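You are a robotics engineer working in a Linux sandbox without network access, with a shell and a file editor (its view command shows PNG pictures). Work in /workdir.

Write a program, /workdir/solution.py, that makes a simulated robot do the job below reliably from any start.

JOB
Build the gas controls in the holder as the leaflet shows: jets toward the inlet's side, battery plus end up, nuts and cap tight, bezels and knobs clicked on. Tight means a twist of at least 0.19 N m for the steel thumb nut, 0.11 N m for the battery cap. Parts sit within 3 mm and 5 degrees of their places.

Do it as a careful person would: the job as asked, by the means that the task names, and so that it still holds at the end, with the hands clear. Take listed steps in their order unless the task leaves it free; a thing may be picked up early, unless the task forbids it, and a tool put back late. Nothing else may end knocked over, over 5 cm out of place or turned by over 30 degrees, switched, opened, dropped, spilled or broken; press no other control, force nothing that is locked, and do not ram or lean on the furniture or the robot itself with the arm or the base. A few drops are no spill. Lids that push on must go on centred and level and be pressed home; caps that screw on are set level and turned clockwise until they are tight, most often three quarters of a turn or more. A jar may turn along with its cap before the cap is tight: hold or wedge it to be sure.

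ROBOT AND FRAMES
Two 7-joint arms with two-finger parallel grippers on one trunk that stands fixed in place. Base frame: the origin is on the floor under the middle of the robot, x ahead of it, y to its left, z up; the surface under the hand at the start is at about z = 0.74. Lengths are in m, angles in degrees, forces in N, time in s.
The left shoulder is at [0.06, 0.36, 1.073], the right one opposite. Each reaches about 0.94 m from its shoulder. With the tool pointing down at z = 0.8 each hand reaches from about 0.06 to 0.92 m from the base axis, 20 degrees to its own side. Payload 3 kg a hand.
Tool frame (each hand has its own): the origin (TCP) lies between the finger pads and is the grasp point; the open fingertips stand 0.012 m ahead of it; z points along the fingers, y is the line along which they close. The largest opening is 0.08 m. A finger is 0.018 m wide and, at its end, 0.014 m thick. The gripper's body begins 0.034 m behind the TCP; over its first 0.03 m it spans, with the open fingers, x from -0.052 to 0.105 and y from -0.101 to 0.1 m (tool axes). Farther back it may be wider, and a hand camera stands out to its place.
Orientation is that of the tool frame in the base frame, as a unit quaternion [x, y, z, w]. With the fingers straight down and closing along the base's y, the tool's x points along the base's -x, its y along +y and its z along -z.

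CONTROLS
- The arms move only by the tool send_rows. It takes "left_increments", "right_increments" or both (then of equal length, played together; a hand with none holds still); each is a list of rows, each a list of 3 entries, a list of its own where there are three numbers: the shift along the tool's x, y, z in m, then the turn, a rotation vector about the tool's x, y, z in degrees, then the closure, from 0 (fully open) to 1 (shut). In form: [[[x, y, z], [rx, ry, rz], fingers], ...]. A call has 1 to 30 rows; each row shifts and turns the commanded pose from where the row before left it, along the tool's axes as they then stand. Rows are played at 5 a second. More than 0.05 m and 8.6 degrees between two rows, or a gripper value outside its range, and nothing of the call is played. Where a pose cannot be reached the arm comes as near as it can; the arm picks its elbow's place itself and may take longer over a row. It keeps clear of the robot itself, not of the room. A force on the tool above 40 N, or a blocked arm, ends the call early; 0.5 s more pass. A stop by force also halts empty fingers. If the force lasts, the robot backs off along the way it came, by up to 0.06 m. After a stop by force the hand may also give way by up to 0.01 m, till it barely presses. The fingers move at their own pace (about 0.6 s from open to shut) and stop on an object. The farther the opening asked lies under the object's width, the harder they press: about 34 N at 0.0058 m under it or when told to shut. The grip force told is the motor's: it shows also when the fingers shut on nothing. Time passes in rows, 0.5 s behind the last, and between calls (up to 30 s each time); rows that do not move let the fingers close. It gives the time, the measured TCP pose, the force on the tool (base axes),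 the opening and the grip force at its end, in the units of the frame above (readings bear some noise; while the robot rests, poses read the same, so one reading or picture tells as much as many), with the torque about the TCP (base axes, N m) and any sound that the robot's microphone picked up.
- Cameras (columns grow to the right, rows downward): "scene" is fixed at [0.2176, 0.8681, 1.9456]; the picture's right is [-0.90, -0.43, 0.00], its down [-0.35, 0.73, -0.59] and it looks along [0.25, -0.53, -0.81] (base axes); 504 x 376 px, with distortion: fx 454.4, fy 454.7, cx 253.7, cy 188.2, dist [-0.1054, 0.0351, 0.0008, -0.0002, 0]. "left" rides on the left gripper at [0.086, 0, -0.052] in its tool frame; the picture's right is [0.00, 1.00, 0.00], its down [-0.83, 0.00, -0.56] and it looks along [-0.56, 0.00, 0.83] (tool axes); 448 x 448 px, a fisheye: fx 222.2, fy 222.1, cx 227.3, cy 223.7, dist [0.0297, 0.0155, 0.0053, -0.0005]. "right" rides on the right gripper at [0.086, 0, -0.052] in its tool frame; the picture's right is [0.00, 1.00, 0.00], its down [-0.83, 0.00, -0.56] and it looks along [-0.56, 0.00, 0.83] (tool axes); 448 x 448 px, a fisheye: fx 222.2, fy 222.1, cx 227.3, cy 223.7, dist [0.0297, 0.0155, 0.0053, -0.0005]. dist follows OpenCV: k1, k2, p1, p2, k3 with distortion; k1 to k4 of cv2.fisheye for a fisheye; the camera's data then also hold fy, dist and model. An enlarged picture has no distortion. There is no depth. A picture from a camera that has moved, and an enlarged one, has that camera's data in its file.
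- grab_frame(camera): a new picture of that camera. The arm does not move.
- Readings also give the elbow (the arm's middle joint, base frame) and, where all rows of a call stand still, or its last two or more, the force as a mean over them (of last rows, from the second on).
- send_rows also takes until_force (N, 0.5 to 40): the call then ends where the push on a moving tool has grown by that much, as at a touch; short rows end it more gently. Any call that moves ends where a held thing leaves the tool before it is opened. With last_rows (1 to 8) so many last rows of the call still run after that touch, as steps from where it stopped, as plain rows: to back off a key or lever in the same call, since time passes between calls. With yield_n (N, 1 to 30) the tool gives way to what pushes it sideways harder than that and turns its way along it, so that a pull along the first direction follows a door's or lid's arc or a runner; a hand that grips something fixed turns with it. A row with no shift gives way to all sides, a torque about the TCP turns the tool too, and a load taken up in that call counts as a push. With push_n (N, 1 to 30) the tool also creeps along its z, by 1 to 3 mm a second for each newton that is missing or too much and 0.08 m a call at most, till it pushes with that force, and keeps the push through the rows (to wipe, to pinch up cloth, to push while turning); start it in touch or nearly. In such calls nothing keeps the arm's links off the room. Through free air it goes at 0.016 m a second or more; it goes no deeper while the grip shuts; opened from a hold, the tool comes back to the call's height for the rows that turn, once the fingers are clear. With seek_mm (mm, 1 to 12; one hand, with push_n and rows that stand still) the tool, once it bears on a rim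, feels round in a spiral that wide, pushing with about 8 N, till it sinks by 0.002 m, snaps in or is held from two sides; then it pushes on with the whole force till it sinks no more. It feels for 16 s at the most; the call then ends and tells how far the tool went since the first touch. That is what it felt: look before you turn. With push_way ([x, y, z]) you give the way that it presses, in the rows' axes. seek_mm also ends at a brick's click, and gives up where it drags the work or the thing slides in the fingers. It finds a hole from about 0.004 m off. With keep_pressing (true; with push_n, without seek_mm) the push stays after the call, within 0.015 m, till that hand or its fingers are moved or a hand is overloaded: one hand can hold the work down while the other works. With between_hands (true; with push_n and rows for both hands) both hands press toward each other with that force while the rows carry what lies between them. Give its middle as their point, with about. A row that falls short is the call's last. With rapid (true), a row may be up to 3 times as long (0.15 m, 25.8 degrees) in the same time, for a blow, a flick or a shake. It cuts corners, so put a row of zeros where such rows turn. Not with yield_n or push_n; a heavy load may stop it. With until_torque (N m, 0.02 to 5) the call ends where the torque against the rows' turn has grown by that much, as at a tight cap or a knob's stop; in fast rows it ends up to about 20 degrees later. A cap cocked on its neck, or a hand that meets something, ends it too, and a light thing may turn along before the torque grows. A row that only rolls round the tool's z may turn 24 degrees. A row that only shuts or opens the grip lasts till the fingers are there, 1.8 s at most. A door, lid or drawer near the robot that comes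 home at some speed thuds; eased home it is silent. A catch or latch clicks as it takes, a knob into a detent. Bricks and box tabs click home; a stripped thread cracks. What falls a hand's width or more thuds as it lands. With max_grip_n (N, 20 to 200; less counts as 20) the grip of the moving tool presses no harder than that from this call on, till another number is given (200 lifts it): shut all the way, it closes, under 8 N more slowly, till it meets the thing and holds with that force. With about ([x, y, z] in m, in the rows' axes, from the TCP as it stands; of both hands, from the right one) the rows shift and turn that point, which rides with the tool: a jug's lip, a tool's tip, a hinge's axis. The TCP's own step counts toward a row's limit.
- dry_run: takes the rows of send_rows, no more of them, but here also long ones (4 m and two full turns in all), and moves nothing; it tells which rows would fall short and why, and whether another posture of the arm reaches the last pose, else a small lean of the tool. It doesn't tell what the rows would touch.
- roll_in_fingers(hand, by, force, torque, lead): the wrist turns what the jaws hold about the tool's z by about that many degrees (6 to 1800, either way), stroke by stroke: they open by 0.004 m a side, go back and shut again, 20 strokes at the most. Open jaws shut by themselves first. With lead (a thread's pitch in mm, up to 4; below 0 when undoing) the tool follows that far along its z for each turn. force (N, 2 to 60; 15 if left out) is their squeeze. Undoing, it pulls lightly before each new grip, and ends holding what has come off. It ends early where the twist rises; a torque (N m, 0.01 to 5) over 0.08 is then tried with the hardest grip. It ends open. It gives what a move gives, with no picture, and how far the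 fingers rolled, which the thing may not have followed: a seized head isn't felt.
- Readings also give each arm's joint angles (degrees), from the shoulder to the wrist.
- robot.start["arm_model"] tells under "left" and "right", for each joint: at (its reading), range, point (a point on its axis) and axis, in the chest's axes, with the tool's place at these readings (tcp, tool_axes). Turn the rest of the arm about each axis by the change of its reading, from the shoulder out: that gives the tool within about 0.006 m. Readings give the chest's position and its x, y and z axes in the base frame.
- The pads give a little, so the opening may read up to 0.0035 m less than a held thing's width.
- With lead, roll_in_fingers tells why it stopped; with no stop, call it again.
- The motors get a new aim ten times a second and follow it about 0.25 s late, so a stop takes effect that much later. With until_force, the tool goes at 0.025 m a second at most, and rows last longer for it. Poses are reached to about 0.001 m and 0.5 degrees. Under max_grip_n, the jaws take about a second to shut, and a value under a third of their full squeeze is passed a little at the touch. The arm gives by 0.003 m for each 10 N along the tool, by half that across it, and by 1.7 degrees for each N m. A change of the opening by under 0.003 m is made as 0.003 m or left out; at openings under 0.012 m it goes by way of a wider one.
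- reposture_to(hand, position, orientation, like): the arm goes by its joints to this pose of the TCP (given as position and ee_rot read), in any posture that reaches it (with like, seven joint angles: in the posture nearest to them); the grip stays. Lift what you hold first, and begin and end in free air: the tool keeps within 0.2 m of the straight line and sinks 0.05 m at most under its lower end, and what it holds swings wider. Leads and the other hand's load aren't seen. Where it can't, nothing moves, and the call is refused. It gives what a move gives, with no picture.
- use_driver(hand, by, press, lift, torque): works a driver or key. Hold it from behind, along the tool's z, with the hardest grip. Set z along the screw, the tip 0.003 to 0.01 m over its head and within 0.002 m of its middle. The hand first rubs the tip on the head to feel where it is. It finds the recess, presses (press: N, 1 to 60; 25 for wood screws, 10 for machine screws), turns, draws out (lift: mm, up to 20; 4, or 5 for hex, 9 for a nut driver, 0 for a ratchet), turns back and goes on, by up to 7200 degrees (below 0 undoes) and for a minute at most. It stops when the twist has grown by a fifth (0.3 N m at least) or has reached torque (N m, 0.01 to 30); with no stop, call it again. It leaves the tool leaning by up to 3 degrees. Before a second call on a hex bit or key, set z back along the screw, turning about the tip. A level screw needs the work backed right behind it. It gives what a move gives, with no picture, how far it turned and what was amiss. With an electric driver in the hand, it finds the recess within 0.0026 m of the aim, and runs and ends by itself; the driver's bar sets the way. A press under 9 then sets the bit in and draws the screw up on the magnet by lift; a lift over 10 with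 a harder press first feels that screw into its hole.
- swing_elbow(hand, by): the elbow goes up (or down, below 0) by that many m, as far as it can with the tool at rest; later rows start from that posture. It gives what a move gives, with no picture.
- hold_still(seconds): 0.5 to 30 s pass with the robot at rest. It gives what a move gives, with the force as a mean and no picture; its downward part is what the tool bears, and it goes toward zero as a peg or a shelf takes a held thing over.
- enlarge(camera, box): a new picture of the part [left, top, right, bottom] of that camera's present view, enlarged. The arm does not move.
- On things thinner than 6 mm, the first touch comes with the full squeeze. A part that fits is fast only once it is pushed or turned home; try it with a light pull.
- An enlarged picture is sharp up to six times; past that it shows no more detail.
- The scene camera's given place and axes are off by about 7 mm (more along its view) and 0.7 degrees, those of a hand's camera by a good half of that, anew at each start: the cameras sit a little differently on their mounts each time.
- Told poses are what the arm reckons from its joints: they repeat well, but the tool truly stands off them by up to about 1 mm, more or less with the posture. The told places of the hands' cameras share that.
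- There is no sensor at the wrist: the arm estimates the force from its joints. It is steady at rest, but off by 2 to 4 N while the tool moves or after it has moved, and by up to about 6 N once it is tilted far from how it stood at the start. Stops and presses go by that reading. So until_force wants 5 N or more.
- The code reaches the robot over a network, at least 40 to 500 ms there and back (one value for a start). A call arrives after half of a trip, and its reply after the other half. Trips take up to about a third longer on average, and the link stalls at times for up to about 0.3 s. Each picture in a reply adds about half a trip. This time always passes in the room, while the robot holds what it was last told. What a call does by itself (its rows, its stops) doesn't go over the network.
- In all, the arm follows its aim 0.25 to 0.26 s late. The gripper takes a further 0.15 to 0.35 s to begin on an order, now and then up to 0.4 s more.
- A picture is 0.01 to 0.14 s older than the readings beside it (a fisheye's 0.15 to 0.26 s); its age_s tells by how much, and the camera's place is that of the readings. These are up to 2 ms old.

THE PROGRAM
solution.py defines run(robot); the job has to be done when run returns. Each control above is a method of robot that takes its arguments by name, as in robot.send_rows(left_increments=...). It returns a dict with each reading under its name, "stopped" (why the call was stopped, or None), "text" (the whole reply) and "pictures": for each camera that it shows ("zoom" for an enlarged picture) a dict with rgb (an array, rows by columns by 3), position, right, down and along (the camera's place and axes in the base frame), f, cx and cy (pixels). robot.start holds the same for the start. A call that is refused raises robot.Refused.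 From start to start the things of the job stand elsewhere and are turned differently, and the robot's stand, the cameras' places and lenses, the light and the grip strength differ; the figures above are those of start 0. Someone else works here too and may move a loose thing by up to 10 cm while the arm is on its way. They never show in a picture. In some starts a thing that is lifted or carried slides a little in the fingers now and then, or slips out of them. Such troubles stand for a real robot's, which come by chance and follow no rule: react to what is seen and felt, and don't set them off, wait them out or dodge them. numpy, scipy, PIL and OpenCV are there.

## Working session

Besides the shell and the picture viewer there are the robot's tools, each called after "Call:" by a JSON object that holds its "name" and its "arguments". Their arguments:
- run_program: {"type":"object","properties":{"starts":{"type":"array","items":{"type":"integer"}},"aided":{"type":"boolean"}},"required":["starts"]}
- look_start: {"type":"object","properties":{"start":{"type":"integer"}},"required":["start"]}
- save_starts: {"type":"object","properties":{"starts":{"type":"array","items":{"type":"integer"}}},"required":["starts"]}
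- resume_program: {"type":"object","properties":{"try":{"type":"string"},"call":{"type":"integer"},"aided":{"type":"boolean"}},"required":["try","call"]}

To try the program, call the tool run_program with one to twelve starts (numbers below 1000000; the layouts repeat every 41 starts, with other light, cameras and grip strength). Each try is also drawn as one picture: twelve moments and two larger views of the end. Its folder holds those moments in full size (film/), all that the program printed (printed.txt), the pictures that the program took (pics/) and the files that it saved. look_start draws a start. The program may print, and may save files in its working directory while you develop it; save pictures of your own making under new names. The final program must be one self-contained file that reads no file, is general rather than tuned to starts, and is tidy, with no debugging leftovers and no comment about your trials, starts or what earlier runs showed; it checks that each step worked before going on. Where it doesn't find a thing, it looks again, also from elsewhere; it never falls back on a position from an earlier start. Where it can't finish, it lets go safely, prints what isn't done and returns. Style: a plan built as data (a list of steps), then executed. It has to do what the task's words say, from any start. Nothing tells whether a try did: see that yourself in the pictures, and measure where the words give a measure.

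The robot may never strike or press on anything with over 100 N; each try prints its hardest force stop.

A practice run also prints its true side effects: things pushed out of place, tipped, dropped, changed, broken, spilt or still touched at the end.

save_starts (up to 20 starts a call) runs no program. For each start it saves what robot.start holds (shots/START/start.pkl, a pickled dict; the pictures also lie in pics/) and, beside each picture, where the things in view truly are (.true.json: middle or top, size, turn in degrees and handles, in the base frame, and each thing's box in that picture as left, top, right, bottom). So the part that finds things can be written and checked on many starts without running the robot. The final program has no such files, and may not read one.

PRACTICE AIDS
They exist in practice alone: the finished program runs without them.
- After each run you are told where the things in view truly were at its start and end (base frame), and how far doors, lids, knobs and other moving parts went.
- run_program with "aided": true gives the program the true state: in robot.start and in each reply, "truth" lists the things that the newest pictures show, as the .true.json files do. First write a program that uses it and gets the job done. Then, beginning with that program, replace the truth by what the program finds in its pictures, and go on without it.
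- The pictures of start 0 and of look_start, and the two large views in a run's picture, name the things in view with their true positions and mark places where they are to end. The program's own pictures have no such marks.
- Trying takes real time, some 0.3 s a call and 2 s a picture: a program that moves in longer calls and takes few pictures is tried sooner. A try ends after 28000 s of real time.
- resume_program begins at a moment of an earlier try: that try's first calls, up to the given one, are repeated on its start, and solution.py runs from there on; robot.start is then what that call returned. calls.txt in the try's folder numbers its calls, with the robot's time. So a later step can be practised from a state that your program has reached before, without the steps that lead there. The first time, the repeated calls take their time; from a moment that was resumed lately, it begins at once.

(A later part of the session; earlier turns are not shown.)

```bash
cd /workdir; ls; wc -l src/*.py
```

```text
__pycache__
build
dev
dv.py
mkgo
mm.py
mont.py
ms.py
om.py
pics
py
runs
shots
solution.py
src
start0
stats.py
sub.py
truth.py
v
   220 src/10_geometry.py
   207 src/20_models.py
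   208 src/30_vision.py
   197 src/35_search.py
   219 src/40_arm.py
   375 src/50_planning.py
   158 src/60_bench.py
   180 src/70_skills.py
   268 src/80_build.py
  2032 total
```

```bash
cd /workdir; cat src/80_build.py
```

```text
# ---------------------------------------------------------------- building

@dataclass(frozen=True)
class Thread:
    """The twist to tighten with (N m), the lead to follow (mm), and the least turn that shows it has caught (degrees)."""
    torque: float
    lead: float
    least: float


@dataclass(frozen=True)
class Step:
    """A part goes to a place (mm) on an earlier one.

    Heights are in mm above that place: the part may first meet something at entry, is in once it is under slack,
    and the hand needs room down to let_go. marks are the points to look at when aiming. A part that isn't keyed goes in
    with the tool turned by one of the spins.
    """
    name: str
    kind: Kind
    on: str
    place: tuple
    entry: float
    marks: tuple = ((0, 0, 0),)
    slack: float = 4.0
    let_go: float = 0.0
    thread: Thread = None
    clicks: bool = False
    spins: tuple = (0, 180)
    slants: tuple = (0,)


class Builder(Handler):
    """Carries out steps."""

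    def __init__(self, robot):
        super().__init__(robot)
        self.built, self.step = {}, PLAN[0]

    def target(self, step):
        return self.built.get(step.on, self.holder).at @ pose(np.array(step.place) * MM)

    def spares(self, kind):
        return [thing for thing in self.things if thing.loose and thing.kind is kind]

    def carry_out(self, step):
        """Work at a step till it is done, its part is not to be found, or the tries are used up. Tells whether it is done."""
        self.step = step
        for _ in range(TRIES):
            try:
                self.empty_hands()
                if not self.spares(step.kind):
                    self.search([step.kind])
                if not self.spares(step.kind):
                    print(f"{step.name}: no {step.kind.name} was found")
                    return False
                self.advance(step)
            except Trouble as trouble:
                print(f"{step.name}: {trouble}")
            if step.name in self.built:
                return True
            trace("mark", self)
        return False

    def advance(self, step):
        """Fit the step's part, or else make one move that brings that nearer."""
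        spares, target = self.spares(step.kind), self.target(step)
        for thing in spares:
            if self.sits(step, thing):
                return self.finish(step, thing)
        if step.kind in (MANIFOLD, STRIP) and any(self.relocate(thing) for thing in self.shut_in_later(step)):
            return

        def fittings(thing, things):
            return filter(None, (plan_fitting(arm, thing, step, target, things) for arm in self.arms))

        best = min((transfer for thing in spares for transfer in fittings(thing, self.others(thing))),
                   key=lambda transfer: transfer.cost, default=None)
        for thing in self.others(best and best.hold.thing):
            if thing.loose and lies_under(thing, Thing(step.kind, target)) and self.relocate(thing):
                return
        if best:
            return self.fit_in(step, best)
        spares.sort(key=lambda thing: thing.tilt)
        for thing in spares:
            for transfer in fittings(thing, self.fixed()):
                if any(self.relocate(other) for other in crowders(transfer, self.others(thing))):
                    return
        if step.kind is STRIP and spares[0].at[0, 3] > 0.76 and self.pull_nearer(spares[0]):
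            return
        if not any(self.relocate(thing, lambda moved: any(fittings(moved, self.others(thing)))) for thing in spares):
            for thing in spares:
                self.lose(thing)
            raise Trouble(f"no way to take a {step.kind.name} was found")

    def shut_in_later(self, step):
        """The small parts near the holder that the work from this step on would leave no room to take."""
        future, in_the_way = {"holder": self.holder, **self.built}, {}
        for later in PLAN[PLAN.index(step):]:
            in_the_way[later.kind] = self.fixed() + list(future.values())
            future[later.name] = Thing(later.kind, future[later.on].at @ pose(np.array(later.place) * MM))
        for thing in [thing for kind in SMALL_PARTS for thing in self.spares(kind) if kind in in_the_way]:
            if HOLDER.shape.depth(apply(inverse(self.holder.at), thing.corners)).min() < 0.08:
                if not can_set(self.arms, thing, None if thing.tilt > 60 else 0, in_the_way[thing.kind]):
                    yield thing

    def aim_at(self, arm, step, tool):
        """Measure, with the hand that is to work there, the part that carries the step's part."""
        base, views = self.built.get(step.on, self.holder), []
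        for mark in step.marks:
            point = apply(self.target(step), np.array(mark) * MM)
            stops = islice(vantages(arm, point, 0.19, self.things), 2) if mark[0] else viewpoints(arm, tool, point, self.things)
            views += self.views_from(arm, stops, point, 0.03)
        at, support = refit(base.shape, base.at, views, (0, 1, 2, 5) if len(step.marks) > 1 else SHIFTS, self.others(base))
        trace("aim", step, base, at, support, views, self)
        if support < 0.25:
            self.scan(point * (1, 1, 0) + TABLE * UP, 0.12)
            raise Trouble(f"its place on the {base.kind.name} is not seen")
        base.at = at

    def fit_in(self, step, transfer):
        arm, hold, thing = transfer.arm, transfer.hold, transfer.hold.thing
        trace("fit", step, transfer)
        spin = inverse(self.target(step)) @ transfer.tool @ inverse(hold.tool)
        self.aim_at(arm, step, shift(0, 0, min(step.entry, 15) * MM) @ transfer.tool)
        self.take(arm, hold)
        seat = self.target(step) @ spin
        arm.sounds = ""
        if not any(self.insert(arm, step, seat) for _ in range(2)):
            arm.mishaps.append(transfer.tool)
            raise Trouble("it does not go in")
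        if step.thread:
            self.screw(arm, step.thread)
            self.count_in(step, thing)
        thing.at = seat
        self.let_go(arm, hold.width + 0.01)
        if step.clicks and self.press_home(arm, thing):
            self.count_in(step, thing)
        elif not step.thread and not self.measure(arm, thing, seat @ hold.tool, leaving=True):
            self.lose(thing)

    def sits(self, step, thing):
        """Whether a part that needs no screwing lies in its place, if not yet clicked home."""
        seat = Thing(thing.kind, self.target(step))
        off = thing.middle - seat.middle
        off[2] -= np.clip(off[2], 0, step.slack * MM * step.clicks)
        turned = angle_apart(thing.at, seat.at) if thing.kind.keyed else thing.tilt
        return not step.thread and np.linalg.norm(off) < 3 * MM and turned < 6

    def finish(self, step, thing):
        """Count a part that sits in its place as built in, once it is pressed home if it clicks."""
        seat = Thing(thing.kind, self.target(step))
        trace("placed", step, seat.at, thing)
        thing.at = pose(thing.middle - seat.middle) @ seat.at
        if step.clicks:
            arm = self.nearest_arm(thing.middle)
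            overs = [pose(thing.middle + 0.06 * UP) @ turn("z", yaw) @ DOWN for yaw in (0, 90, -90)]
            self.travel(arm, min(overs, key=lambda tool: hand_cost(arm, shift(0, 0, -0.035) @ tool, 0.015, self.others(thing))))
            self.press_home(arm, thing)
        self.count_in(step, thing)

    def count_in(self, step, thing):
        thing.loose = False
        self.built[step.name] = thing

    def lose(self, thing):
        """A part that is lost near its place may have fallen into it, so look there first."""
        step, others = self.step, self.others(thing)
        seat = Thing(step.kind, self.target(step))
        if thing.kind is step.kind and np.linalg.norm((thing.middle - seat.middle)[:2]) < 0.03:
            arm = self.nearest_arm(seat.middle)
            arm.opening = OPEN
            stops = islice(vantages(arm, seat.middle, 0.17, self.things), 2)
            views = self.views_from(arm, stops, seat.middle, min(seat.shape.radius + 0.015, 0.13))
            fits = [refit(seat.shape, shift(0, 0, height * MM) @ seat.at, views, blockers=others, widest=5)[0]
                    for height in {0, min(step.slack, 6), min(step.entry, 12)}]
            match = max((judge(step.kind, at, views, others, WIDTHS[-2:]) for at in fits), key=lambda m: m.support + m.likeness)
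            trace("measure", thing, match, views)
            if match.support + match.likeness > 1.25:
                thing.at = match.thing.at
                return
        super().lose(thing)

    def insert(self, arm, step, seat):
        """Lower the held part into its place, feeling for the hole if it stops on the rim. Tells whether it went in."""
        hold = arm.held

        def height():
            return (hold.carried(arm.measured).at[2, 3] - seat[2, 3]) / MM

        hovers = [shift(0, 0, (step.entry + above) * MM) @ seat @ hold.tool for above in range(14, 60, 4)]
        hover = next((tool for tool in hovers if room_along(arm, [tool], self.others(hold.thing)) > 0.01), hovers[-1])
        self.travel(arm, hover)
        self.look_at_load(arm)
        arm.home_in(shift(0, 0, (step.entry + 1.5) * MM) @ seat @ hold.tool, -UP)
        trace("say", arm, "entry", seat @ hold.tool)
        arm.press((height() + 5) * MM, 7)
        trace("say", arm, "press", seat @ hold.tool)
        felt = height() > step.slack and hold.fits(arm.gap) and arm.seek()
        trace("say", arm, f"seek {felt}", seat @ hold.tool) if "since" in arm.reply["text"] else None
        if height() < step.slack + 1.5 * felt and hold.fits(arm.gap):
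            return True
        arm.move(pose(UP * (hover - arm.aim)[2, 3]) @ arm.aim, step=4 * MM)
        return False

    def screw(self, arm, thread):
        """Turn the held part till it is tight. If it doesn't catch the thread, take it off again."""
        turned = 0.0
        while turned < 3 * thread.least:
            arm.command("roll_in_fingers", by=1440, force=20, torque=thread.torque, lead=thread.lead)
            trace("say", arm, "roll", None, 80)
            turned += max(arm.reply.get("fingers rolled", 0.0), 200.0)
            if "torque asked for" in (arm.reply["stopped"] or ""):
                if turned > thread.least and arm.gap > arm.held.width:
                    return
                break
        for _ in range(int(turned / 1440 + 1.5)):
            arm.command("roll_in_fingers", by=-1440, force=30, lead=-thread.lead)
            trace("say", arm, "undo", None, 80)
            if arm.reply["stopped"]:
                break
        raise Trouble("it does not screw on")

    def press_home(self, arm, thing):
        """Press on a part with the fingertips, harder each time, till it snaps. Tells whether it did."""
        top = apply(thing.at, (0, 0, thing.shape.high[2]))
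        tool = upright(pose(top + 0.012 * UP, arm.aim[:3, :3]))
        arm.set_opening(0.015)
        arm.home_in(shift(0, 0, 0.007) @ tool, -UP)
        for force in (20, 28, 35):
            if "snap" not in arm.sounds:
                arm.press(0.022, force, MM)
                trace("say", arm, f"p{force}", tool)
        arm.move(shift(0, 0, 0.035) @ tool, step=0.012)
        return "snap" in arm.sounds


TRIES = 16
SLANTS = (-20, -10, 0, 10, 20)
ENDS = ((-160, 0, 15), (160, 0, 15))
PLAN = [
    Step("manifold", MANIFOLD, "holder", (0, 0, 27.4), entry=16, marks=ENDS, slants=SLANTS),
    *[Step(f"valve {n}", VALVE, "manifold", (x, 0, 20), entry=14) for n, x in enumerate(PORTS, 1)],
    *[Step(f"spacer {n}", SPACER, "manifold", (x, 0, 20), entry=48, marks=((0, 0, 30),), spins=(0, 90, 180, 270))
      for n, x in enumerate(STUDS, 1)],
    Step("strip", STRIP, "manifold", (0, 0, 37.9), entry=12.5, marks=ENDS, slants=SLANTS),
    *[Step(f"nut {n}", NUT, "manifold", (x, 0, 58.5), entry=10, marks=((0, 0, 5),), slack=8.3, thread=Thread(0.26, 1.25, 1500))
      for n, x in enumerate(STUDS, 1)],
    Step("battery", BATTERY, "strip", (TUBE, 0, 5.2), entry=40, marks=((0, 0, 32),), slack=16, let_go=12),
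    Step("cap", CAP, "strip", (TUBE, 0, 37.2), entry=9, slack=5.5, thread=Thread(0.16, 1.8, 400)),
    *[Step(f"bezel {n}", BEZEL, "strip", (x, 0, 16.1), entry=5, marks=((0, 0, 5),), slack=2.8, let_go=2, clicks=True)
      for n, x in enumerate(PORTS, 1)],
    *[Step(f"knob {n}", KNOB, f"valve {n}", (0, 0, 49.5), entry=13.5, marks=((0, 0, 6),), slack=6, let_go=1.5, clicks=True)
      for n in (1, 2, 3)],
]


def run(robot):
    builder = Builder(robot)
    if any(builder.survey() for _ in range(3)):
        for step in PLAN:
            if not builder.carry_out(step):
                break
    builder.withdraw()
    undone = [step.name for step in PLAN if step.name not in builder.built]
    print("Not done: " + ", ".join(undone) if undone else "The gas controls are built.")
```

```bash
cd /workdir; cat src/70_skills.py
```

```text
# ---------------------------------------------------------------- handling loose things

class Handler(Bench):
    """Takes loose things, carries them and puts them down."""

    def __init__(self, robot):
        super().__init__(robot)
        self.tried = Counter()

    def views_from(self, arm, stops, point, half):
        views = []
        for stop in stops:
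            self.travel(arm, stop)
            views.append(arm.look(point, half))
        return views

    def measure(self, arm, thing, tool, leaving=False):
        """Set a thing's pose right, on the way to the tool's pose or from it. Tells whether it was there."""
        point, others = thing.middle if thing.kind in SMALL_PARTS else tool[:3, 3], self.others(thing)
        stops = viewpoints(arm, tool, point, self.things)
        views = self.views_from(arm, stops[::-1] if leaving else stops, point, min(thing.shape.radius + 0.012, 0.13))
        match = judge(thing.kind, refit(thing.shape, thing.at, views, blockers=others, widest=5)[0], views, others, WIDTHS[-1:])
        trace("measure", thing, match, views)
        found = match.support > 0.3 and match.support + match.likeness > 0.85
        if found:
            thing.at = levelled(match.thing, views, others).at
        return found

    def lose(self, thing):
        """Take a thing off the list, and look for it round the place where it was."""
        self.things.remove(thing)
        if thing.kind in SMALL_PARTS:
            with suppress(Trouble):
                self.scan(thing.middle * (1, 1, 0) + TABLE * UP, 0.17, 0.014)
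        self.search([thing.kind], rounds=1)

    def take(self, arm, hold):
        thing, planned = hold.thing, hold.thing.at @ hold.tool
        arm.opening = hold.opening
        if not self.measure(arm, thing, planned):
            self.lose(thing)
            raise Trouble(f"the {thing.kind.name} is not where it was")
        tool = thing.at @ hold.tool
        if (distance(tool, planned) > 8 * MM or angle_apart(tool, planned) > 15 or not arm.reaches([tool])[0]
                or clearance(hand_points(tool, hold.opening), self.others(thing)) < 0.2 * MM):
            raise Trouble(f"the {thing.kind.name} has to be taken another way")
        try:
            arm.home_in(tool, tool[:3, 2])
        except Trouble:
            self.let_go(arm, hold.opening)
            raise
        hold.tool = hold.tool @ pose(apply(inverse(tool), arm.measured[:3, 3]) * (1, 0, 1))
        trace("grasp", arm, tool)
        arm.set_opening(0.0)
        if not hold.fits(arm.gap):
            arm.mishaps.append(tool)
            self.let_go(arm, hold.opening)
            raise Trouble(f"the {thing.kind.name} was not gripped")
        arm.held = hold
        arm.move(shift(0, 0, 0.006) @ tool, shift(0, 0, 0.04) @ tool, step=0.006)
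        if thing.kind not in SMALL_PARTS:
            self.look_at_load(arm)

    def look_at_load(self, arm):
        """Find how the held thing sits in the fingers, in case it has slid or sags."""
        hold, small = arm.held, arm.held.thing.kind in SMALL_PARTS
        shape, expected = hold.thing.shape, hold.carried(arm.measured)
        if small:
            views = [arm.look(expected.middle, shape.radius + 0.008)]
        else:
            points = apply(expected.at, [(hold.tool[0, 3] + x, 0, 0.02) for x in (-0.13, -0.05, 0.045)])
            views = [arm.look(point, 0.05) for point in points if arm.faces(point)]
        tool = views[0].tool
        expected = hold.carried(tool)
        at, support = refit(shape, expected.at, views, (0, 1, 2, 4, 5) if small else EVERY_WAY, axes=tool[:3, :3], widest=8)
        trace("load", arm, views, at, support)
        if support < 0.35 or not hold.fits(arm.gap):
            raise Trouble(f"the {hold.thing.kind.name} is not in the fingers as it was")
        seen = Thing(hold.thing.kind, at)
        moved, ray = seen.middle - expected.middle, unit(expected.middle - views[0].eye)
        if small and np.linalg.norm(moved) < 3 * MM and angle_between(at[:3, 2], expected.at[:3, 2]) < 2:
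            # One picture tells little of a small part's distance and tilt, so it only counts across the line of sight.
            spun = turn("z", heading((inverse(expected.at) @ at)[:3, 0]) * seen.kind.keyed)
            at = pose(moved - ray * (moved @ ray)) @ expected.at @ spun
        hold.tool = inverse(at) @ tool

    def let_go(self, arm, opening):
        arm.held = None
        arm.set_opening(min(opening, OPEN))
        arm.move(arm.aim @ shift(0, 0, -BACK_OFF), step=0.012)

    def put_down(self, arm, at, rest):
        """Lower the held thing to a pose and let it go, so that it comes to rest at another."""
        hold = arm.held
        self.travel(arm, shift(0, 0, 0.03) @ at @ hold.as_taken)
        with suppress(Trouble):
            self.look_at_load(arm)
            self.travel(arm, shift(0, 0, 0.012) @ at @ hold.tool)
        arm.press(hold.carried(arm.aim).middle[2] - Thing(hold.thing.kind, at).middle[2] + 0.006, 6)
        tool, hold.thing.at = arm.aim, rest
        self.let_go(arm, hold.width + 0.01)
        if not self.measure(arm, hold.thing, tool, leaving=True):
            self.lose(hold.thing)

    def relocate(self, thing, useful=lambda moved: True, depth=2):
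        """Make one move toward having a thing upright at a free spot where it is useful. Tells whether one was found."""
        others = self.others(thing)

        def can_turn(moved):
            return can_set(self.arms, moved, 90 * (moved.tilt > 135), others)

        goals = [(0, useful) if thing.tilt < 135 else (90, can_turn)] + [(None, can_turn)] * (thing.tilt > 60)
        for tilt, wanted in sorted(goals, key=lambda goal: self.tried[thing, goal[0]]):
            transfer = plan_setting_down(self.arms, thing, tilt, self.holder.at, others, wanted)
            if transfer:
                trace("relocate", transfer)
                self.tried[thing, tilt] += 1
                body = transfer.hold.carried(transfer.tool)
                self.take(transfer.arm, transfer.hold)
                self.put_down(transfer.arm, body.at, settled(body).at)
                return True
        for tilt, wanted in goals * (depth > 0):
            transfer = plan_setting_down(self.arms, thing, tilt, self.holder.at, others, wanted, self.fixed())
            if transfer and any(self.relocate(other, depth=depth - 1) for other in crowders(transfer, others)):
                return True
        return False

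    def pull_nearer(self, strip):
        """Make one move toward having the strip nearer to the robot. Tells whether one was found."""
        swept = np.vstack([strip.skin - (by, 0, 0) for by in np.linspace(0, PULL, 4)])
        swept = swept[swept[:, 2] > TABLE + 8 * MM]
        in_the_way = [thing for thing in self.others(strip) if thing.loose and clearance(swept, [thing]) < 6 * MM]
        plan = plan_pulling(self.arms, strip, self.others(strip))
        if in_the_way or not plan:
            near = [thing for thing in self.others(strip) if thing.loose and clearance(swept, [thing], 0.06) < 0.05]
            return any(self.relocate(thing) for thing in in_the_way or near)
        arm, tool = plan
        expected = strip.at
        trace("pull", tool[:3, 3], angle_between(tool[:3, 2], -UP))
        if self.measure(arm, strip, tool) and distance(strip.at, expected) < 6 * MM:
            arm.set_opening(0.0)
            arm.home_in(tool, tool[:3, 2])
            arm.press(0.016, 6)
            arm.bear_down([shift(-by) @ arm.aim for by in np.arange(0, PULL, 3 * MM)], 10)
            trace("say", arm, "pulled", tool)
            arm.move(shift(0, 0, 0.04) @ arm.aim, step=0.01)
        self.lose(strip)
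        return True

    def fixed(self):
        return [thing for thing in self.things if not thing.loose]

    def empty_hands(self):
        """After trouble: put back what a hand still holds, and look for what it has lost."""
        for arm in [arm for arm in self.arms if arm.held]:
            hold = arm.held
            arm.set_opening(0.0)
            if hold.fits(arm.gap):
                self.put_down(arm, hold.thing.at, hold.thing.at)
            else:
                hold.thing.at, arm.held = hold.carried(arm.measured).at, None
                self.lose(hold.thing)

    def withdraw(self):
        """Put down whatever is still held, and take both hands clear of the table."""
        with suppress(Trouble):
            self.empty_hands()
        for arm in self.arms:
            with suppress(Trouble):
                if arm.held:
                    arm.press(headroom(arm, arm.aim) + 0.005, 6, 4 * MM)
                    self.let_go(arm, arm.held.width + 0.01)
                arm.opening = OPEN
                self.travel(arm, arm.rest)


def trace(*_):
    pass
```

```bash
cd /workdir; cat src/10_geometry.py src/20_models.py
```

```text
from collections import Counter
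from contextlib import suppress
from dataclasses import dataclass
from functools import cached_property
from itertools import islice, product

import cv2
import numpy as np
from numpy.lib.stride_tricks import sliding_window_view
from scipy import ndimage
from scipy.spatial import ConvexHull
from scipy.spatial.distance import cdist
from scipy.spatial.transform import Rotation

MM = 0.001
UP = np.array([0.0, 0.0, 1.0])
TABLE = 0.74
HANDS = ("left", "right")
EVERY_WAY, ON_LEVEL, SHIFTS = (0, 1, 2, 3, 4, 5), (0, 1, 5), (0, 1, 2)


# ---------------------------------------------------------------- poses (4 x 4 matrices)

def pose(position=(0, 0, 0), rotation=None):
    t = np.eye(4)
    t[:3, 3] = position
    if rotation is not None:
        t[:3, :3] = rotation
    return t


def shift(x=0.0, y=0.0, z=0.0):
    return pose((x, y, z))


def turn(axis, degrees):
    """A turn about "x", "y", "z" or a unit vector."""
    axis = np.eye(3)["xyz".index(axis)] if isinstance(axis, str) else np.asarray(axis, float)
    return pose(rotation=cv2.Rodrigues(axis * np.radians(degrees))[0])


def inverse(t):
    return pose(-t[:3, :3].T @ t[:3, 3], t[:3, :3].T)


def apply(t, points):
    return np.asarray(points, float) @ t[:3, :3].T + t[:3, 3]


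def unit(v):
    v = np.asarray(v, float)
    return v / np.maximum(np.linalg.norm(v, axis=-1, keepdims=True), 1e-12)


def rotation_vector(matrix):
    return Rotation.from_matrix(matrix[:3, :3]).as_rotvec()


def angle_between(a, b):
    return float(np.degrees(np.arccos(np.clip(unit(a) @ unit(b), -1, 1))))


def swing(a, b):
    """The least turn that takes direction a to direction b."""
    axis = np.cross(a, b)
    if np.linalg.norm(axis) < 1e-9:
        axis = np.cross(a, (0.6, 0.8, 0.1))
    return turn(unit(axis), angle_between(a, b))


def about(point, rotation):
    return pose(point) @ rotation @ pose(-np.asarray(point))


def heading(v):
    return float(np.degrees(np.arctan2(v[1], v[0])))


def wrap(degrees):
    return (degrees + 180.0) % 360.0 - 180.0


def distance(a, b):
    return float(np.linalg.norm(a[:3, 3] - b[:3, 3]))


def angle_apart(a, b):
    return float(np.degrees(np.linalg.norm(rotation_vector(inverse(a) @ b))))


# ---------------------------------------------------------------- shapes

class Shape:
    """Convex solids that hide and collide, and the edges that a camera sees. Sizes are given in mm."""

    def __init__(self, paint, spacing=1.0, grain=2.5):
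        self.colour, self.spacing, self.grain = paint, spacing, grain
        self.solids, self.cones, self.paints = [], [], []
        self.points, self.tangents, self.skin, self.dabs, self.facing = np.zeros((5, 0, 3))

    def paint(self, colour):
        self.colour = colour
        return self

    def solid(self, corners):
        """Add a convex solid, with points all over its skin, and dabs of its paint well inside its faces."""
        hull = ConvexHull(np.asarray(corners, float) * MM)
        corners, faces, grain = hull.points[hull.vertices], hull.points[hull.simplices], self.grain * MM
        self.solids.append((corners, np.unique(hull.equations.round(6), axis=0)))
        skin = [corners]
        for a, b, c in faces:
            n = int(np.ceil(np.linalg.norm([a - b, b - c, c - a], axis=1).max() / grain))
            i, j = np.triu_indices(n + 1)
            skin.append(a + np.outer(j / n, b - a) + np.outer(i / n, c - b))
        skin = np.vstack(skin)
        self.skin = np.vstack([self.skin, skin[np.unique(np.floor(skin / grain), axis=0, return_index=True)[1]]])
        areas = np.cumsum(np.linalg.norm(np.cross(faces[:, 1] - faces[:, 0], faces[:, 2] - faces[:, 0]), axis=1))
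        count = int(np.clip(hull.area / grain ** 2 / 2, 8, 150))
        chosen = np.searchsorted(areas, (np.arange(count) + 0.5) / count * areas[-1])
        shares = np.random.default_rng(0).dirichlet((3, 3, 3), count)
        self.dabs = np.vstack([self.dabs, (shares[..., None] * faces[chosen]).sum(1)])
        self.facing = np.vstack([self.facing, hull.equations[chosen, :3]])
        self.paints += [self.colour] * count
        return self

    def edge(self, points, tangents):
        self.points = np.vstack([self.points, points * MM])
        self.tangents = np.vstack([self.tangents, unit(tangents)])
        return self

    def line(self, *corners):
        for a, b in zip(np.array(corners[:-1], float), np.array(corners[1:], float)):
            n = max(1, round(np.linalg.norm(b - a) / self.spacing))
            self.edge(a + np.outer((np.arange(n) + 0.5) / n, b - a), np.tile(b - a, (n, 1)))
        return self

    def ring(self, radius, z, frame=np.eye(4), arc=(0, 360)):
        n = max(16, round(np.radians(arc[1] - arc[0]) * radius / self.spacing))
        a = np.radians(arc[0] + (np.arange(n) + 0.5) / n * (arc[1] - arc[0]))
        points = np.c_[radius * np.cos(a), radius * np.sin(a), np.full(n, z)]
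        return self.edge(apply(frame, points), np.c_[-np.sin(a), np.cos(a), 0 * a] @ frame[:3, :3].T)

    def prism(self, outline, axis, low, high, edges=True):
        """A convex outline drawn out along axis 0, 1 or 2."""
        ends = [np.insert(np.array(outline, float), axis, level, axis=1) for level in (low, high)]
        if edges:
            for end in ends:
                self.line(*end, end[0])
            for a, b in zip(*ends):
                self.line(a, b)
        return self.solid(np.vstack(ends))

    def box(self, x, y, z, edges=True):
        return self.prism([(x[0], y[0]), (x[1], y[0]), (x[1], y[1]), (x[0], y[1])], 2, *z, edges)

    def lathe(self, profile, frame=np.eye(4), rings=None):
        """A convex solid of revolution from (radius, z) pairs; rings lists the pairs that show as edges."""
        a = np.radians(np.arange(0, 360, 18))
        self.solid(apply(frame, [(r * c, r * s, z) for r, z in profile for c, s in zip(np.cos(a), np.sin(a))]))
        for i in range(len(profile)) if rings is None else rings:
            self.ring(*profile[i], frame)
        return self.flanks(profile, frame)

    def flanks(self, profile, frame=np.eye(4), arc=180):
        """A surface of revolution whose outline shows; it runs arc degrees to each side of the x axis."""
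        for (r0, z0), (r1, z1) in zip(profile, profile[1:]):
            n = int(abs(z1 - z0) / self.spacing)
            for k in (np.arange(n) + 0.5) / max(n, 1):
                centre = apply(frame, (0, 0, z0 + k * (z1 - z0))) * MM
                radius, slope = (r0 + k * (r1 - r0)) * MM, (r1 - r0) / (z1 - z0)
                self.cones.append([*centre, *frame[:3, 2], radius, slope, np.cos(np.radians(arc))])
        return self

    def done(self):
        most = max(len(planes) for _, planes in self.solids)
        self.planes = np.array([np.vstack([p] + [p[:1]] * (most - len(p))) for _, p in self.solids])
        self.corners = np.vstack([corners for corners, _ in self.solids])
        self.cones = np.array(self.cones).reshape(-1, 9)
        self.paints = np.array(self.paints)
        self.low, self.high = self.corners.min(0), self.corners.max(0)
        self.middle = (self.low + self.high) / 2
        self.radius = np.linalg.norm(self.corners - self.middle, axis=1).max()
        return self

    def depth(self, points):
        """About how far each point lies outside the shape (below zero inside)."""
        return (self.planes[..., :3] @ points.T + self.planes[..., 3:]).max(1).min(0)

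    def hides(self, points, eye, margin=-0.15 * MM):
        """Which points can't be seen from eye, if the shape is larger by margin."""
        ahead = points - eye
        along = np.clip(ahead @ (self.middle - eye) / (ahead ** 2).sum(1), 0, 1)
        if np.linalg.norm(eye + along[:, None] * ahead - self.middle, axis=1).min(initial=9) > self.radius + margin:
            return np.zeros(len(points), bool)
        start = (self.planes[..., :3] @ points.T + self.planes[..., 3:] - margin).astype(np.float32)
        end = (self.planes[..., :3] @ eye + self.planes[..., 3] - margin).astype(np.float32)[..., None]
        with np.errstate(divide="ignore", invalid="ignore"):
            crossing = start / (start - end)
        enter = np.where(start > 0, np.where(end > 0, 2, crossing), 0).max(1)
        leave = np.where(end > 0, np.where(start > 0, -1, crossing), 1).min(1)
        return (enter < leave).any(0)

    def edges_from(self, eye, every=1):
        """The points and tangents of the edges and outlines that are seen from eye."""
        points, tangents = [self.points[::every]], [self.tangents[::every]]
        if len(self.cones):
            cones = self.cones[::every]
            centre, axis, radius, slope = cones[:, :3], cones[:, 3:6], cones[:, 6:7], cones[:, 7:8]
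            height = ((eye - centre) * axis).sum(1, keepdims=True)
            out = eye - centre - height * axis
            cos = (radius + slope * height) / np.maximum(np.linalg.norm(out, axis=1, keepdims=True), 1e-9)
            sin = np.sqrt(1 - np.clip(cos, -1, 1) ** 2)
            for side in (-1, 1):
                spoke = cos * unit(out) + side * sin * np.cross(axis, unit(out))
                seen = (np.abs(cos[:, 0]) < 0.98) & (spoke[:, 0] >= cones[:, 8])
                points.append((centre + radius * spoke)[seen])
                tangents.append(unit(axis + slope * spoke)[seen])
        points, tangents = np.vstack(points), np.vstack(tangents)
        seen = ~self.hides(points, eye) & (np.abs((tangents * unit(eye - points)).sum(1)) < 0.97)
        return points[seen], tangents[seen]


# ---------------------------------------------------------------- the parts, each standing as it is built in
# x runs along the holder away from the inlet's end, y points to the inlet's side.

STUDS = (-160, 160)
PORTS = (-105, -25, 55)
TUBE = 114
SEAT = 166


def holder_shape():
    shape = Shape("wood", 1.5, 6).box((-205, 205), (-35, 35), (0, 12), False)
    shape.line((205, 35, 12), (205, -35, 12), (-205, -35, 12), (-205, 35, 12), (205, 35, 12))
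    shape.box((-162, -115), (23, 33), (11, 12), False).paint("blue")
    for end in (-1, 1):
        shape.box((end * 148.2, end * 184), (-18, 18), (12, 27.4))
        wall = [(172.6, 27.4), (184, 27.4), (184, 42.5), (175.6, 42.5), (172.6, 38)]
        shape.prism([(end * x, z) for x, z in wall], 1, -18, 18)
        for side in (-1, 1):
            wall = [(10.4, 27.4), (18, 27.4), (18, 42.5), (13.4, 42.5), (10.4, 38)]
            shape.prism([(side * y, z) for y, z in wall], 0, end * 148.2, end * 172.6)
            shape.ring(3.5, 13.4, shift(end * 195, side * 24))
    return shape.done()


def board_shape(length, width, pegs=()):
    x, y = length / 2, width / 2
    shape = Shape("wood", 3, 12).box((-x, x), (-y, y), (0, 14), False)
    shape.line((x, y, 14), (x, -y, 14), (-x, -y, 14), (-x, y, 14), (x, y, 14))
    for peg in pegs:
        shape.lathe([(2.5, 14), (2.5, 28)], shift(*peg), rings=())
    return shape.done()


def leaflet_shape():
    shape = Shape("white", 3, 20).prism([(0, 0), (135, 265), (270, 0)], 0, -210, 210, False)
    return shape.line((-210, 45, 88), (-210, 0, 0), (210, 0, 0), (210, 45, 88)).done()


def manifold_shape():
    shape = Shape("dark", 1.5, 4).box((-172, 172), (-10, 10), (0, 20)).paint("steel")
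    for x in STUDS:
        shape.lathe([(3, 20), (3, 55.5), (2.9, 67), (2, 68)], shift(x), rings=(0, 1, 3))
    for x in PORTS:
        shape.ring(4.4, 20, shift(x))
    inlet = shift(-136, 0, 10) @ turn("x", -90)
    shape.paint("brass").lathe([(7.6, 10), (7.6, 18)], inlet)
    return shape.lathe([(5.7, 18), (5.7, 32.5), (4.2, 34)], inlet, rings=(0, 2)).done()


def strip_shape():
    shape = Shape("steel", 1.5, 5).box((-178, 178), (-29, 29), (18.6, 20.6), False)
    shape.line((178, 29, 20.6), (178, -29, 20.6), (-178, -29, 20.6), (-178, 29, 20.6), (178, 29, 20.6))
    for y in (-29, 29):
        shape.box((-178, 178), (y, y * 27 / 29), (0, 18.6), False)
        shape.line((178, y, 20.6), (178, y, 0), (-178, y, 0), (-178, y, 20.6))
    for x, radius in [(x, 3.8) for x in STUDS] + [(x, 13) for x in PORTS]:
        shape.ring(radius, 20.6, shift(x))
    return shape.paint("black").lathe([(11, 20.6), (11, 44.6)], shift(TUBE)).ring(7.5, 44.6, shift(TUBE)).done()


def valve_shape():
    shape = Shape("brass").box((-11.7, 11.7), (-14.3, 14.3), (0.4, 19.6))
    for side in (-1, 1):
        cheek = [(10.45, 0), (14.6, 0), (14.6, -14), (12.4, -14), (10.45, -11.4)]
        shape.prism([(side * y, z) for y, z in cheek], 0, -12, 12)
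    jet = shift(0, 0, 9) @ turn("x", -90)
    shape.lathe([(3.85, 14.6), (3.85, 30.7)], jet).lathe([(4.5, 30.7), (4.5, 36.5), (2.8, 38.5)], jet, rings=(0, 2))
    shape.lathe([(2.9, -10), (3.9, -9), (3.9, 0)], rings=(0, 2))
    round_side = [(4 * np.cos(a), 4 * np.sin(a)) for a in np.radians(np.linspace(-128.7, 128.7, 13))]
    shape.prism(round_side, 2, 27.7, 62.5, False).flanks([(4, 28), (4, 62)], arc=128)
    shape.ring(3, 63, arc=(-120, 120)).line((-1.5, -2.6, 63), (-1.5, 2.6, 63))
    shape.line((-2.5, -3.1, 28), (-2.5, -3.1, 62), (-2.5, 3.1, 62), (-2.5, 3.1, 28))
    return shape.paint("steel").lathe([(9.4, 20), (9.4, 27.7)]).done()


def spacer_shape():
    return Shape("white").lathe([(7.1, 0), (7.45, 0.3), (7.45, 35.7), (7.1, 36)], rings=(1, 2)).ring(3.45, 36).ring(3.45, 0).done()


def nut_shape():
    shape = Shape("steel").lathe([(11.2, 4), (12.1, 4.6), (12.1, 14.15), (11.6, 15)], rings=(1, 2, 3))
    return shape.lathe([(7.6, 0), (7.6, 4)]).ring(3.3, 15).ring(3.8, 0).done()


def battery_shape():
    shape = Shape("teal").lathe([(6.6, 0), (7.1, 1.5), (7.1, 37)], rings=(1, 2))
    shape.paint("copper").lathe([(7.1, 37), (7.1, 47.5)], rings=())
    shape.paint("steel").lathe([(7.1, 47.5), (7.1, 48.3)], rings=(1,))
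    return shape.lathe([(2.6, 48.3), (2.6, 50.2)], rings=(1,)).done()


def cap_shape():
    shape = Shape("black").lathe([(14.8, 0.2), (14.8, 22.15), (13.3, 23.65)], rings=(0, 1)).ring(11.5, 0.2)
    return shape.paint("red").lathe([(9, 23.65), (9, 24.65), (7.5, 26)], rings=(0, 1)).done()


def bezel_shape():
    shape = Shape("black").lathe([(23.95, 5.1), (24.2, 8.5), (21.4, 14)])
    return shape.lathe([(12.7, 0), (12.7, 5.1)], rings=(0,)).ring(8.9, 14).ring(8.9, 0).done()


def with_pointer(shape):
    """The knob's rib and the white line on its top."""
    shape.box((-18.8, -17), (-1.1, 1.1), (7, 23.6), False)
    shape.line((-18.8, 1.1, 7), (-18.8, 1.1, 23.6), (-18.8, -1.1, 23.6), (-18.8, -1.1, 7))
    return shape.line(*[(x, y, 27.3) for x, y in ((-14.7, 1.45), (-3, 1.45), (-3, -1.45), (-14.7, -1.45))])


def knob_shape():
    shape = Shape("steel").lathe([(19, 0), (20.1, 1.6), (20.1, 4.3), (18.3, 6)], rings=(1, 2)).ring(5.2, 0)
    with_pointer(shape.lathe([(18.3, 6), (17.5, 22.9), (15.9, 25.5)], rings=(1,)))
    return shape.paint("black").lathe([(15.9, 25.6), (15, 26.6)]).done()


POINTER = with_pointer(Shape("steel")).done()


@dataclass(frozen=True)
class Grip:
    """The jaws close on the point (x, z in mm), across the part's y axis turned by one of the turns (None: by any).

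    An endwise grip closes along the part's axis. It only serves to move a part that lies on its side.
    """
    x: float
    z: float
    width: float
    turns: tuple = None
    cost: float = 0.0
    endwise: bool = False


@dataclass(frozen=True, eq=False)
class Kind:
    """A keyed kind has to be turned the right way. One that is let go up to askew degrees off upright comes to stand."""
    name: str
    shape: Shape
    count: int = 1
    grips: tuple = ()
    keyed: bool = True
    askew: float = 0.0


ACROSS, ALONG = (0, 180), (90, 270)
HOLDER = Kind("holder", holder_shape())
PEG_BOARD = Kind("board with pegs", board_shape(200, 190, [(x, 57) for x in (-75, -25, 25, 75)]))
PLAIN_BOARD = Kind("plain board", board_shape(230, 210))
LEAFLET = Kind("leaflet", leaflet_shape())
MANIFOLD = Kind("manifold", manifold_shape(), 1, tuple(Grip(x, 11, 20, ACROSS, abs(x) / 20) for x in range(-60, 61, 15)))
STRIP = Kind("strip", strip_shape(), 1, (Grip(0, 11, 58, ACROSS), Grip(TUBE, 34, 22, ALONG, 3),
                                         Grip(TUBE, 34, 22, (75, 105, 255, 285), 4)))
VALVE = Kind("valve", valve_shape(), 3, (Grip(0.75, 42, 6.5, ALONG), Grip(0, 42, 8, ACROSS, 1),
                                         Grip(0.75, 52, 6.5, ALONG, 2), Grip(0, 52, 8, ACROSS, 3),
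                                         Grip(0, -5, 29.2, ACROSS, 9), Grip(0, 10, 23.4, ALONG, 9)), askew=12)
SPACER = Kind("spacer", spacer_shape(), 2, (Grip(0, 25, 15), Grip(0, 31, 15, cost=1), Grip(0, 18, 15, cost=2), Grip(0, 6, 15, cost=3),
                                            Grip(0, 18, 36, cost=3, endwise=True)), keyed=False, askew=11)
NUT = Kind("nut", nut_shape(), 2, (Grip(0, 9.5, 24.5), Grip(0, 7.5, 15, cost=3, endwise=True)), keyed=False, askew=24)
BATTERY = Kind("battery", battery_shape(), 1, (Grip(0, 42, 14.2), Grip(0, 25, 14.2, cost=4),
                                               Grip(0, 25.2, 50.4, cost=4, endwise=True)), keyed=False, askew=7)
CAP = Kind("cap", cap_shape(), 1, (Grip(0, 12, 30),), keyed=False, askew=24)
BEZEL = Kind("bezel", bezel_shape(), 3, (Grip(0, 8.5, 48.6),), keyed=False, askew=12)
KNOB = Kind("knob", knob_shape(), 3, (Grip(0, 15, 36.6), Grip(0, 6, 40.2, cost=4),
                                      Grip(0, 13.3, 26.6, cost=3, endwise=True)), askew=27)
SMALL_PARTS = (VALVE, SPACER, NUT, BATTERY, CAP, BEZEL, KNOB)


@dataclass(eq=False)
class Thing:
    kind: Kind
    at: np.ndarray
    loose: bool = True

    @property
    def shape(self):
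        return self.kind.shape

    @property
    def middle(self):
        return apply(self.at, self.shape.middle)

    @property
    def corners(self):
        return apply(self.at, self.shape.corners)

    @property
    def skin(self):
        return apply(self.at, self.shape.skin)

    @property
    def tilt(self):
        return angle_between(self.at[:3, 2], UP)


# ---------------------------------------------------------------- the gripper, in the tool's frame

FINGER = Shape("black", grain=3).box((-9, 9), (0, 14.5), (-9, 12), False).prism(
    [(8, -9), (16, -9), (27, -26), (27, -37), (8, -37)], 0, -10.5, 10.5, False).done()
PALM = Shape("white", grain=7).prism(
    [(-22, -32), (22, -32), (27, -42), (34, -100), (-34, -100), (-27, -42)], 1, -105, 105, False).done()
WRIST = Shape("black", grain=6).box((-54, -26), (-17, 17), (-87, -41), False).box((66, 109), (-17, 17), (-87, -42), False)
WRIST.lathe([(48, -100), (85, -125), (85, -150)], rings=()).done()


def gripper(at, opening):
    """The pieces of a gripper that its camera sees, as (shape, pose) pairs."""
    return [(PALM, at)] + [(FINGER, at @ turn("z", side) @ shift(0, opening / 2)) for side in (0, 180)]
```

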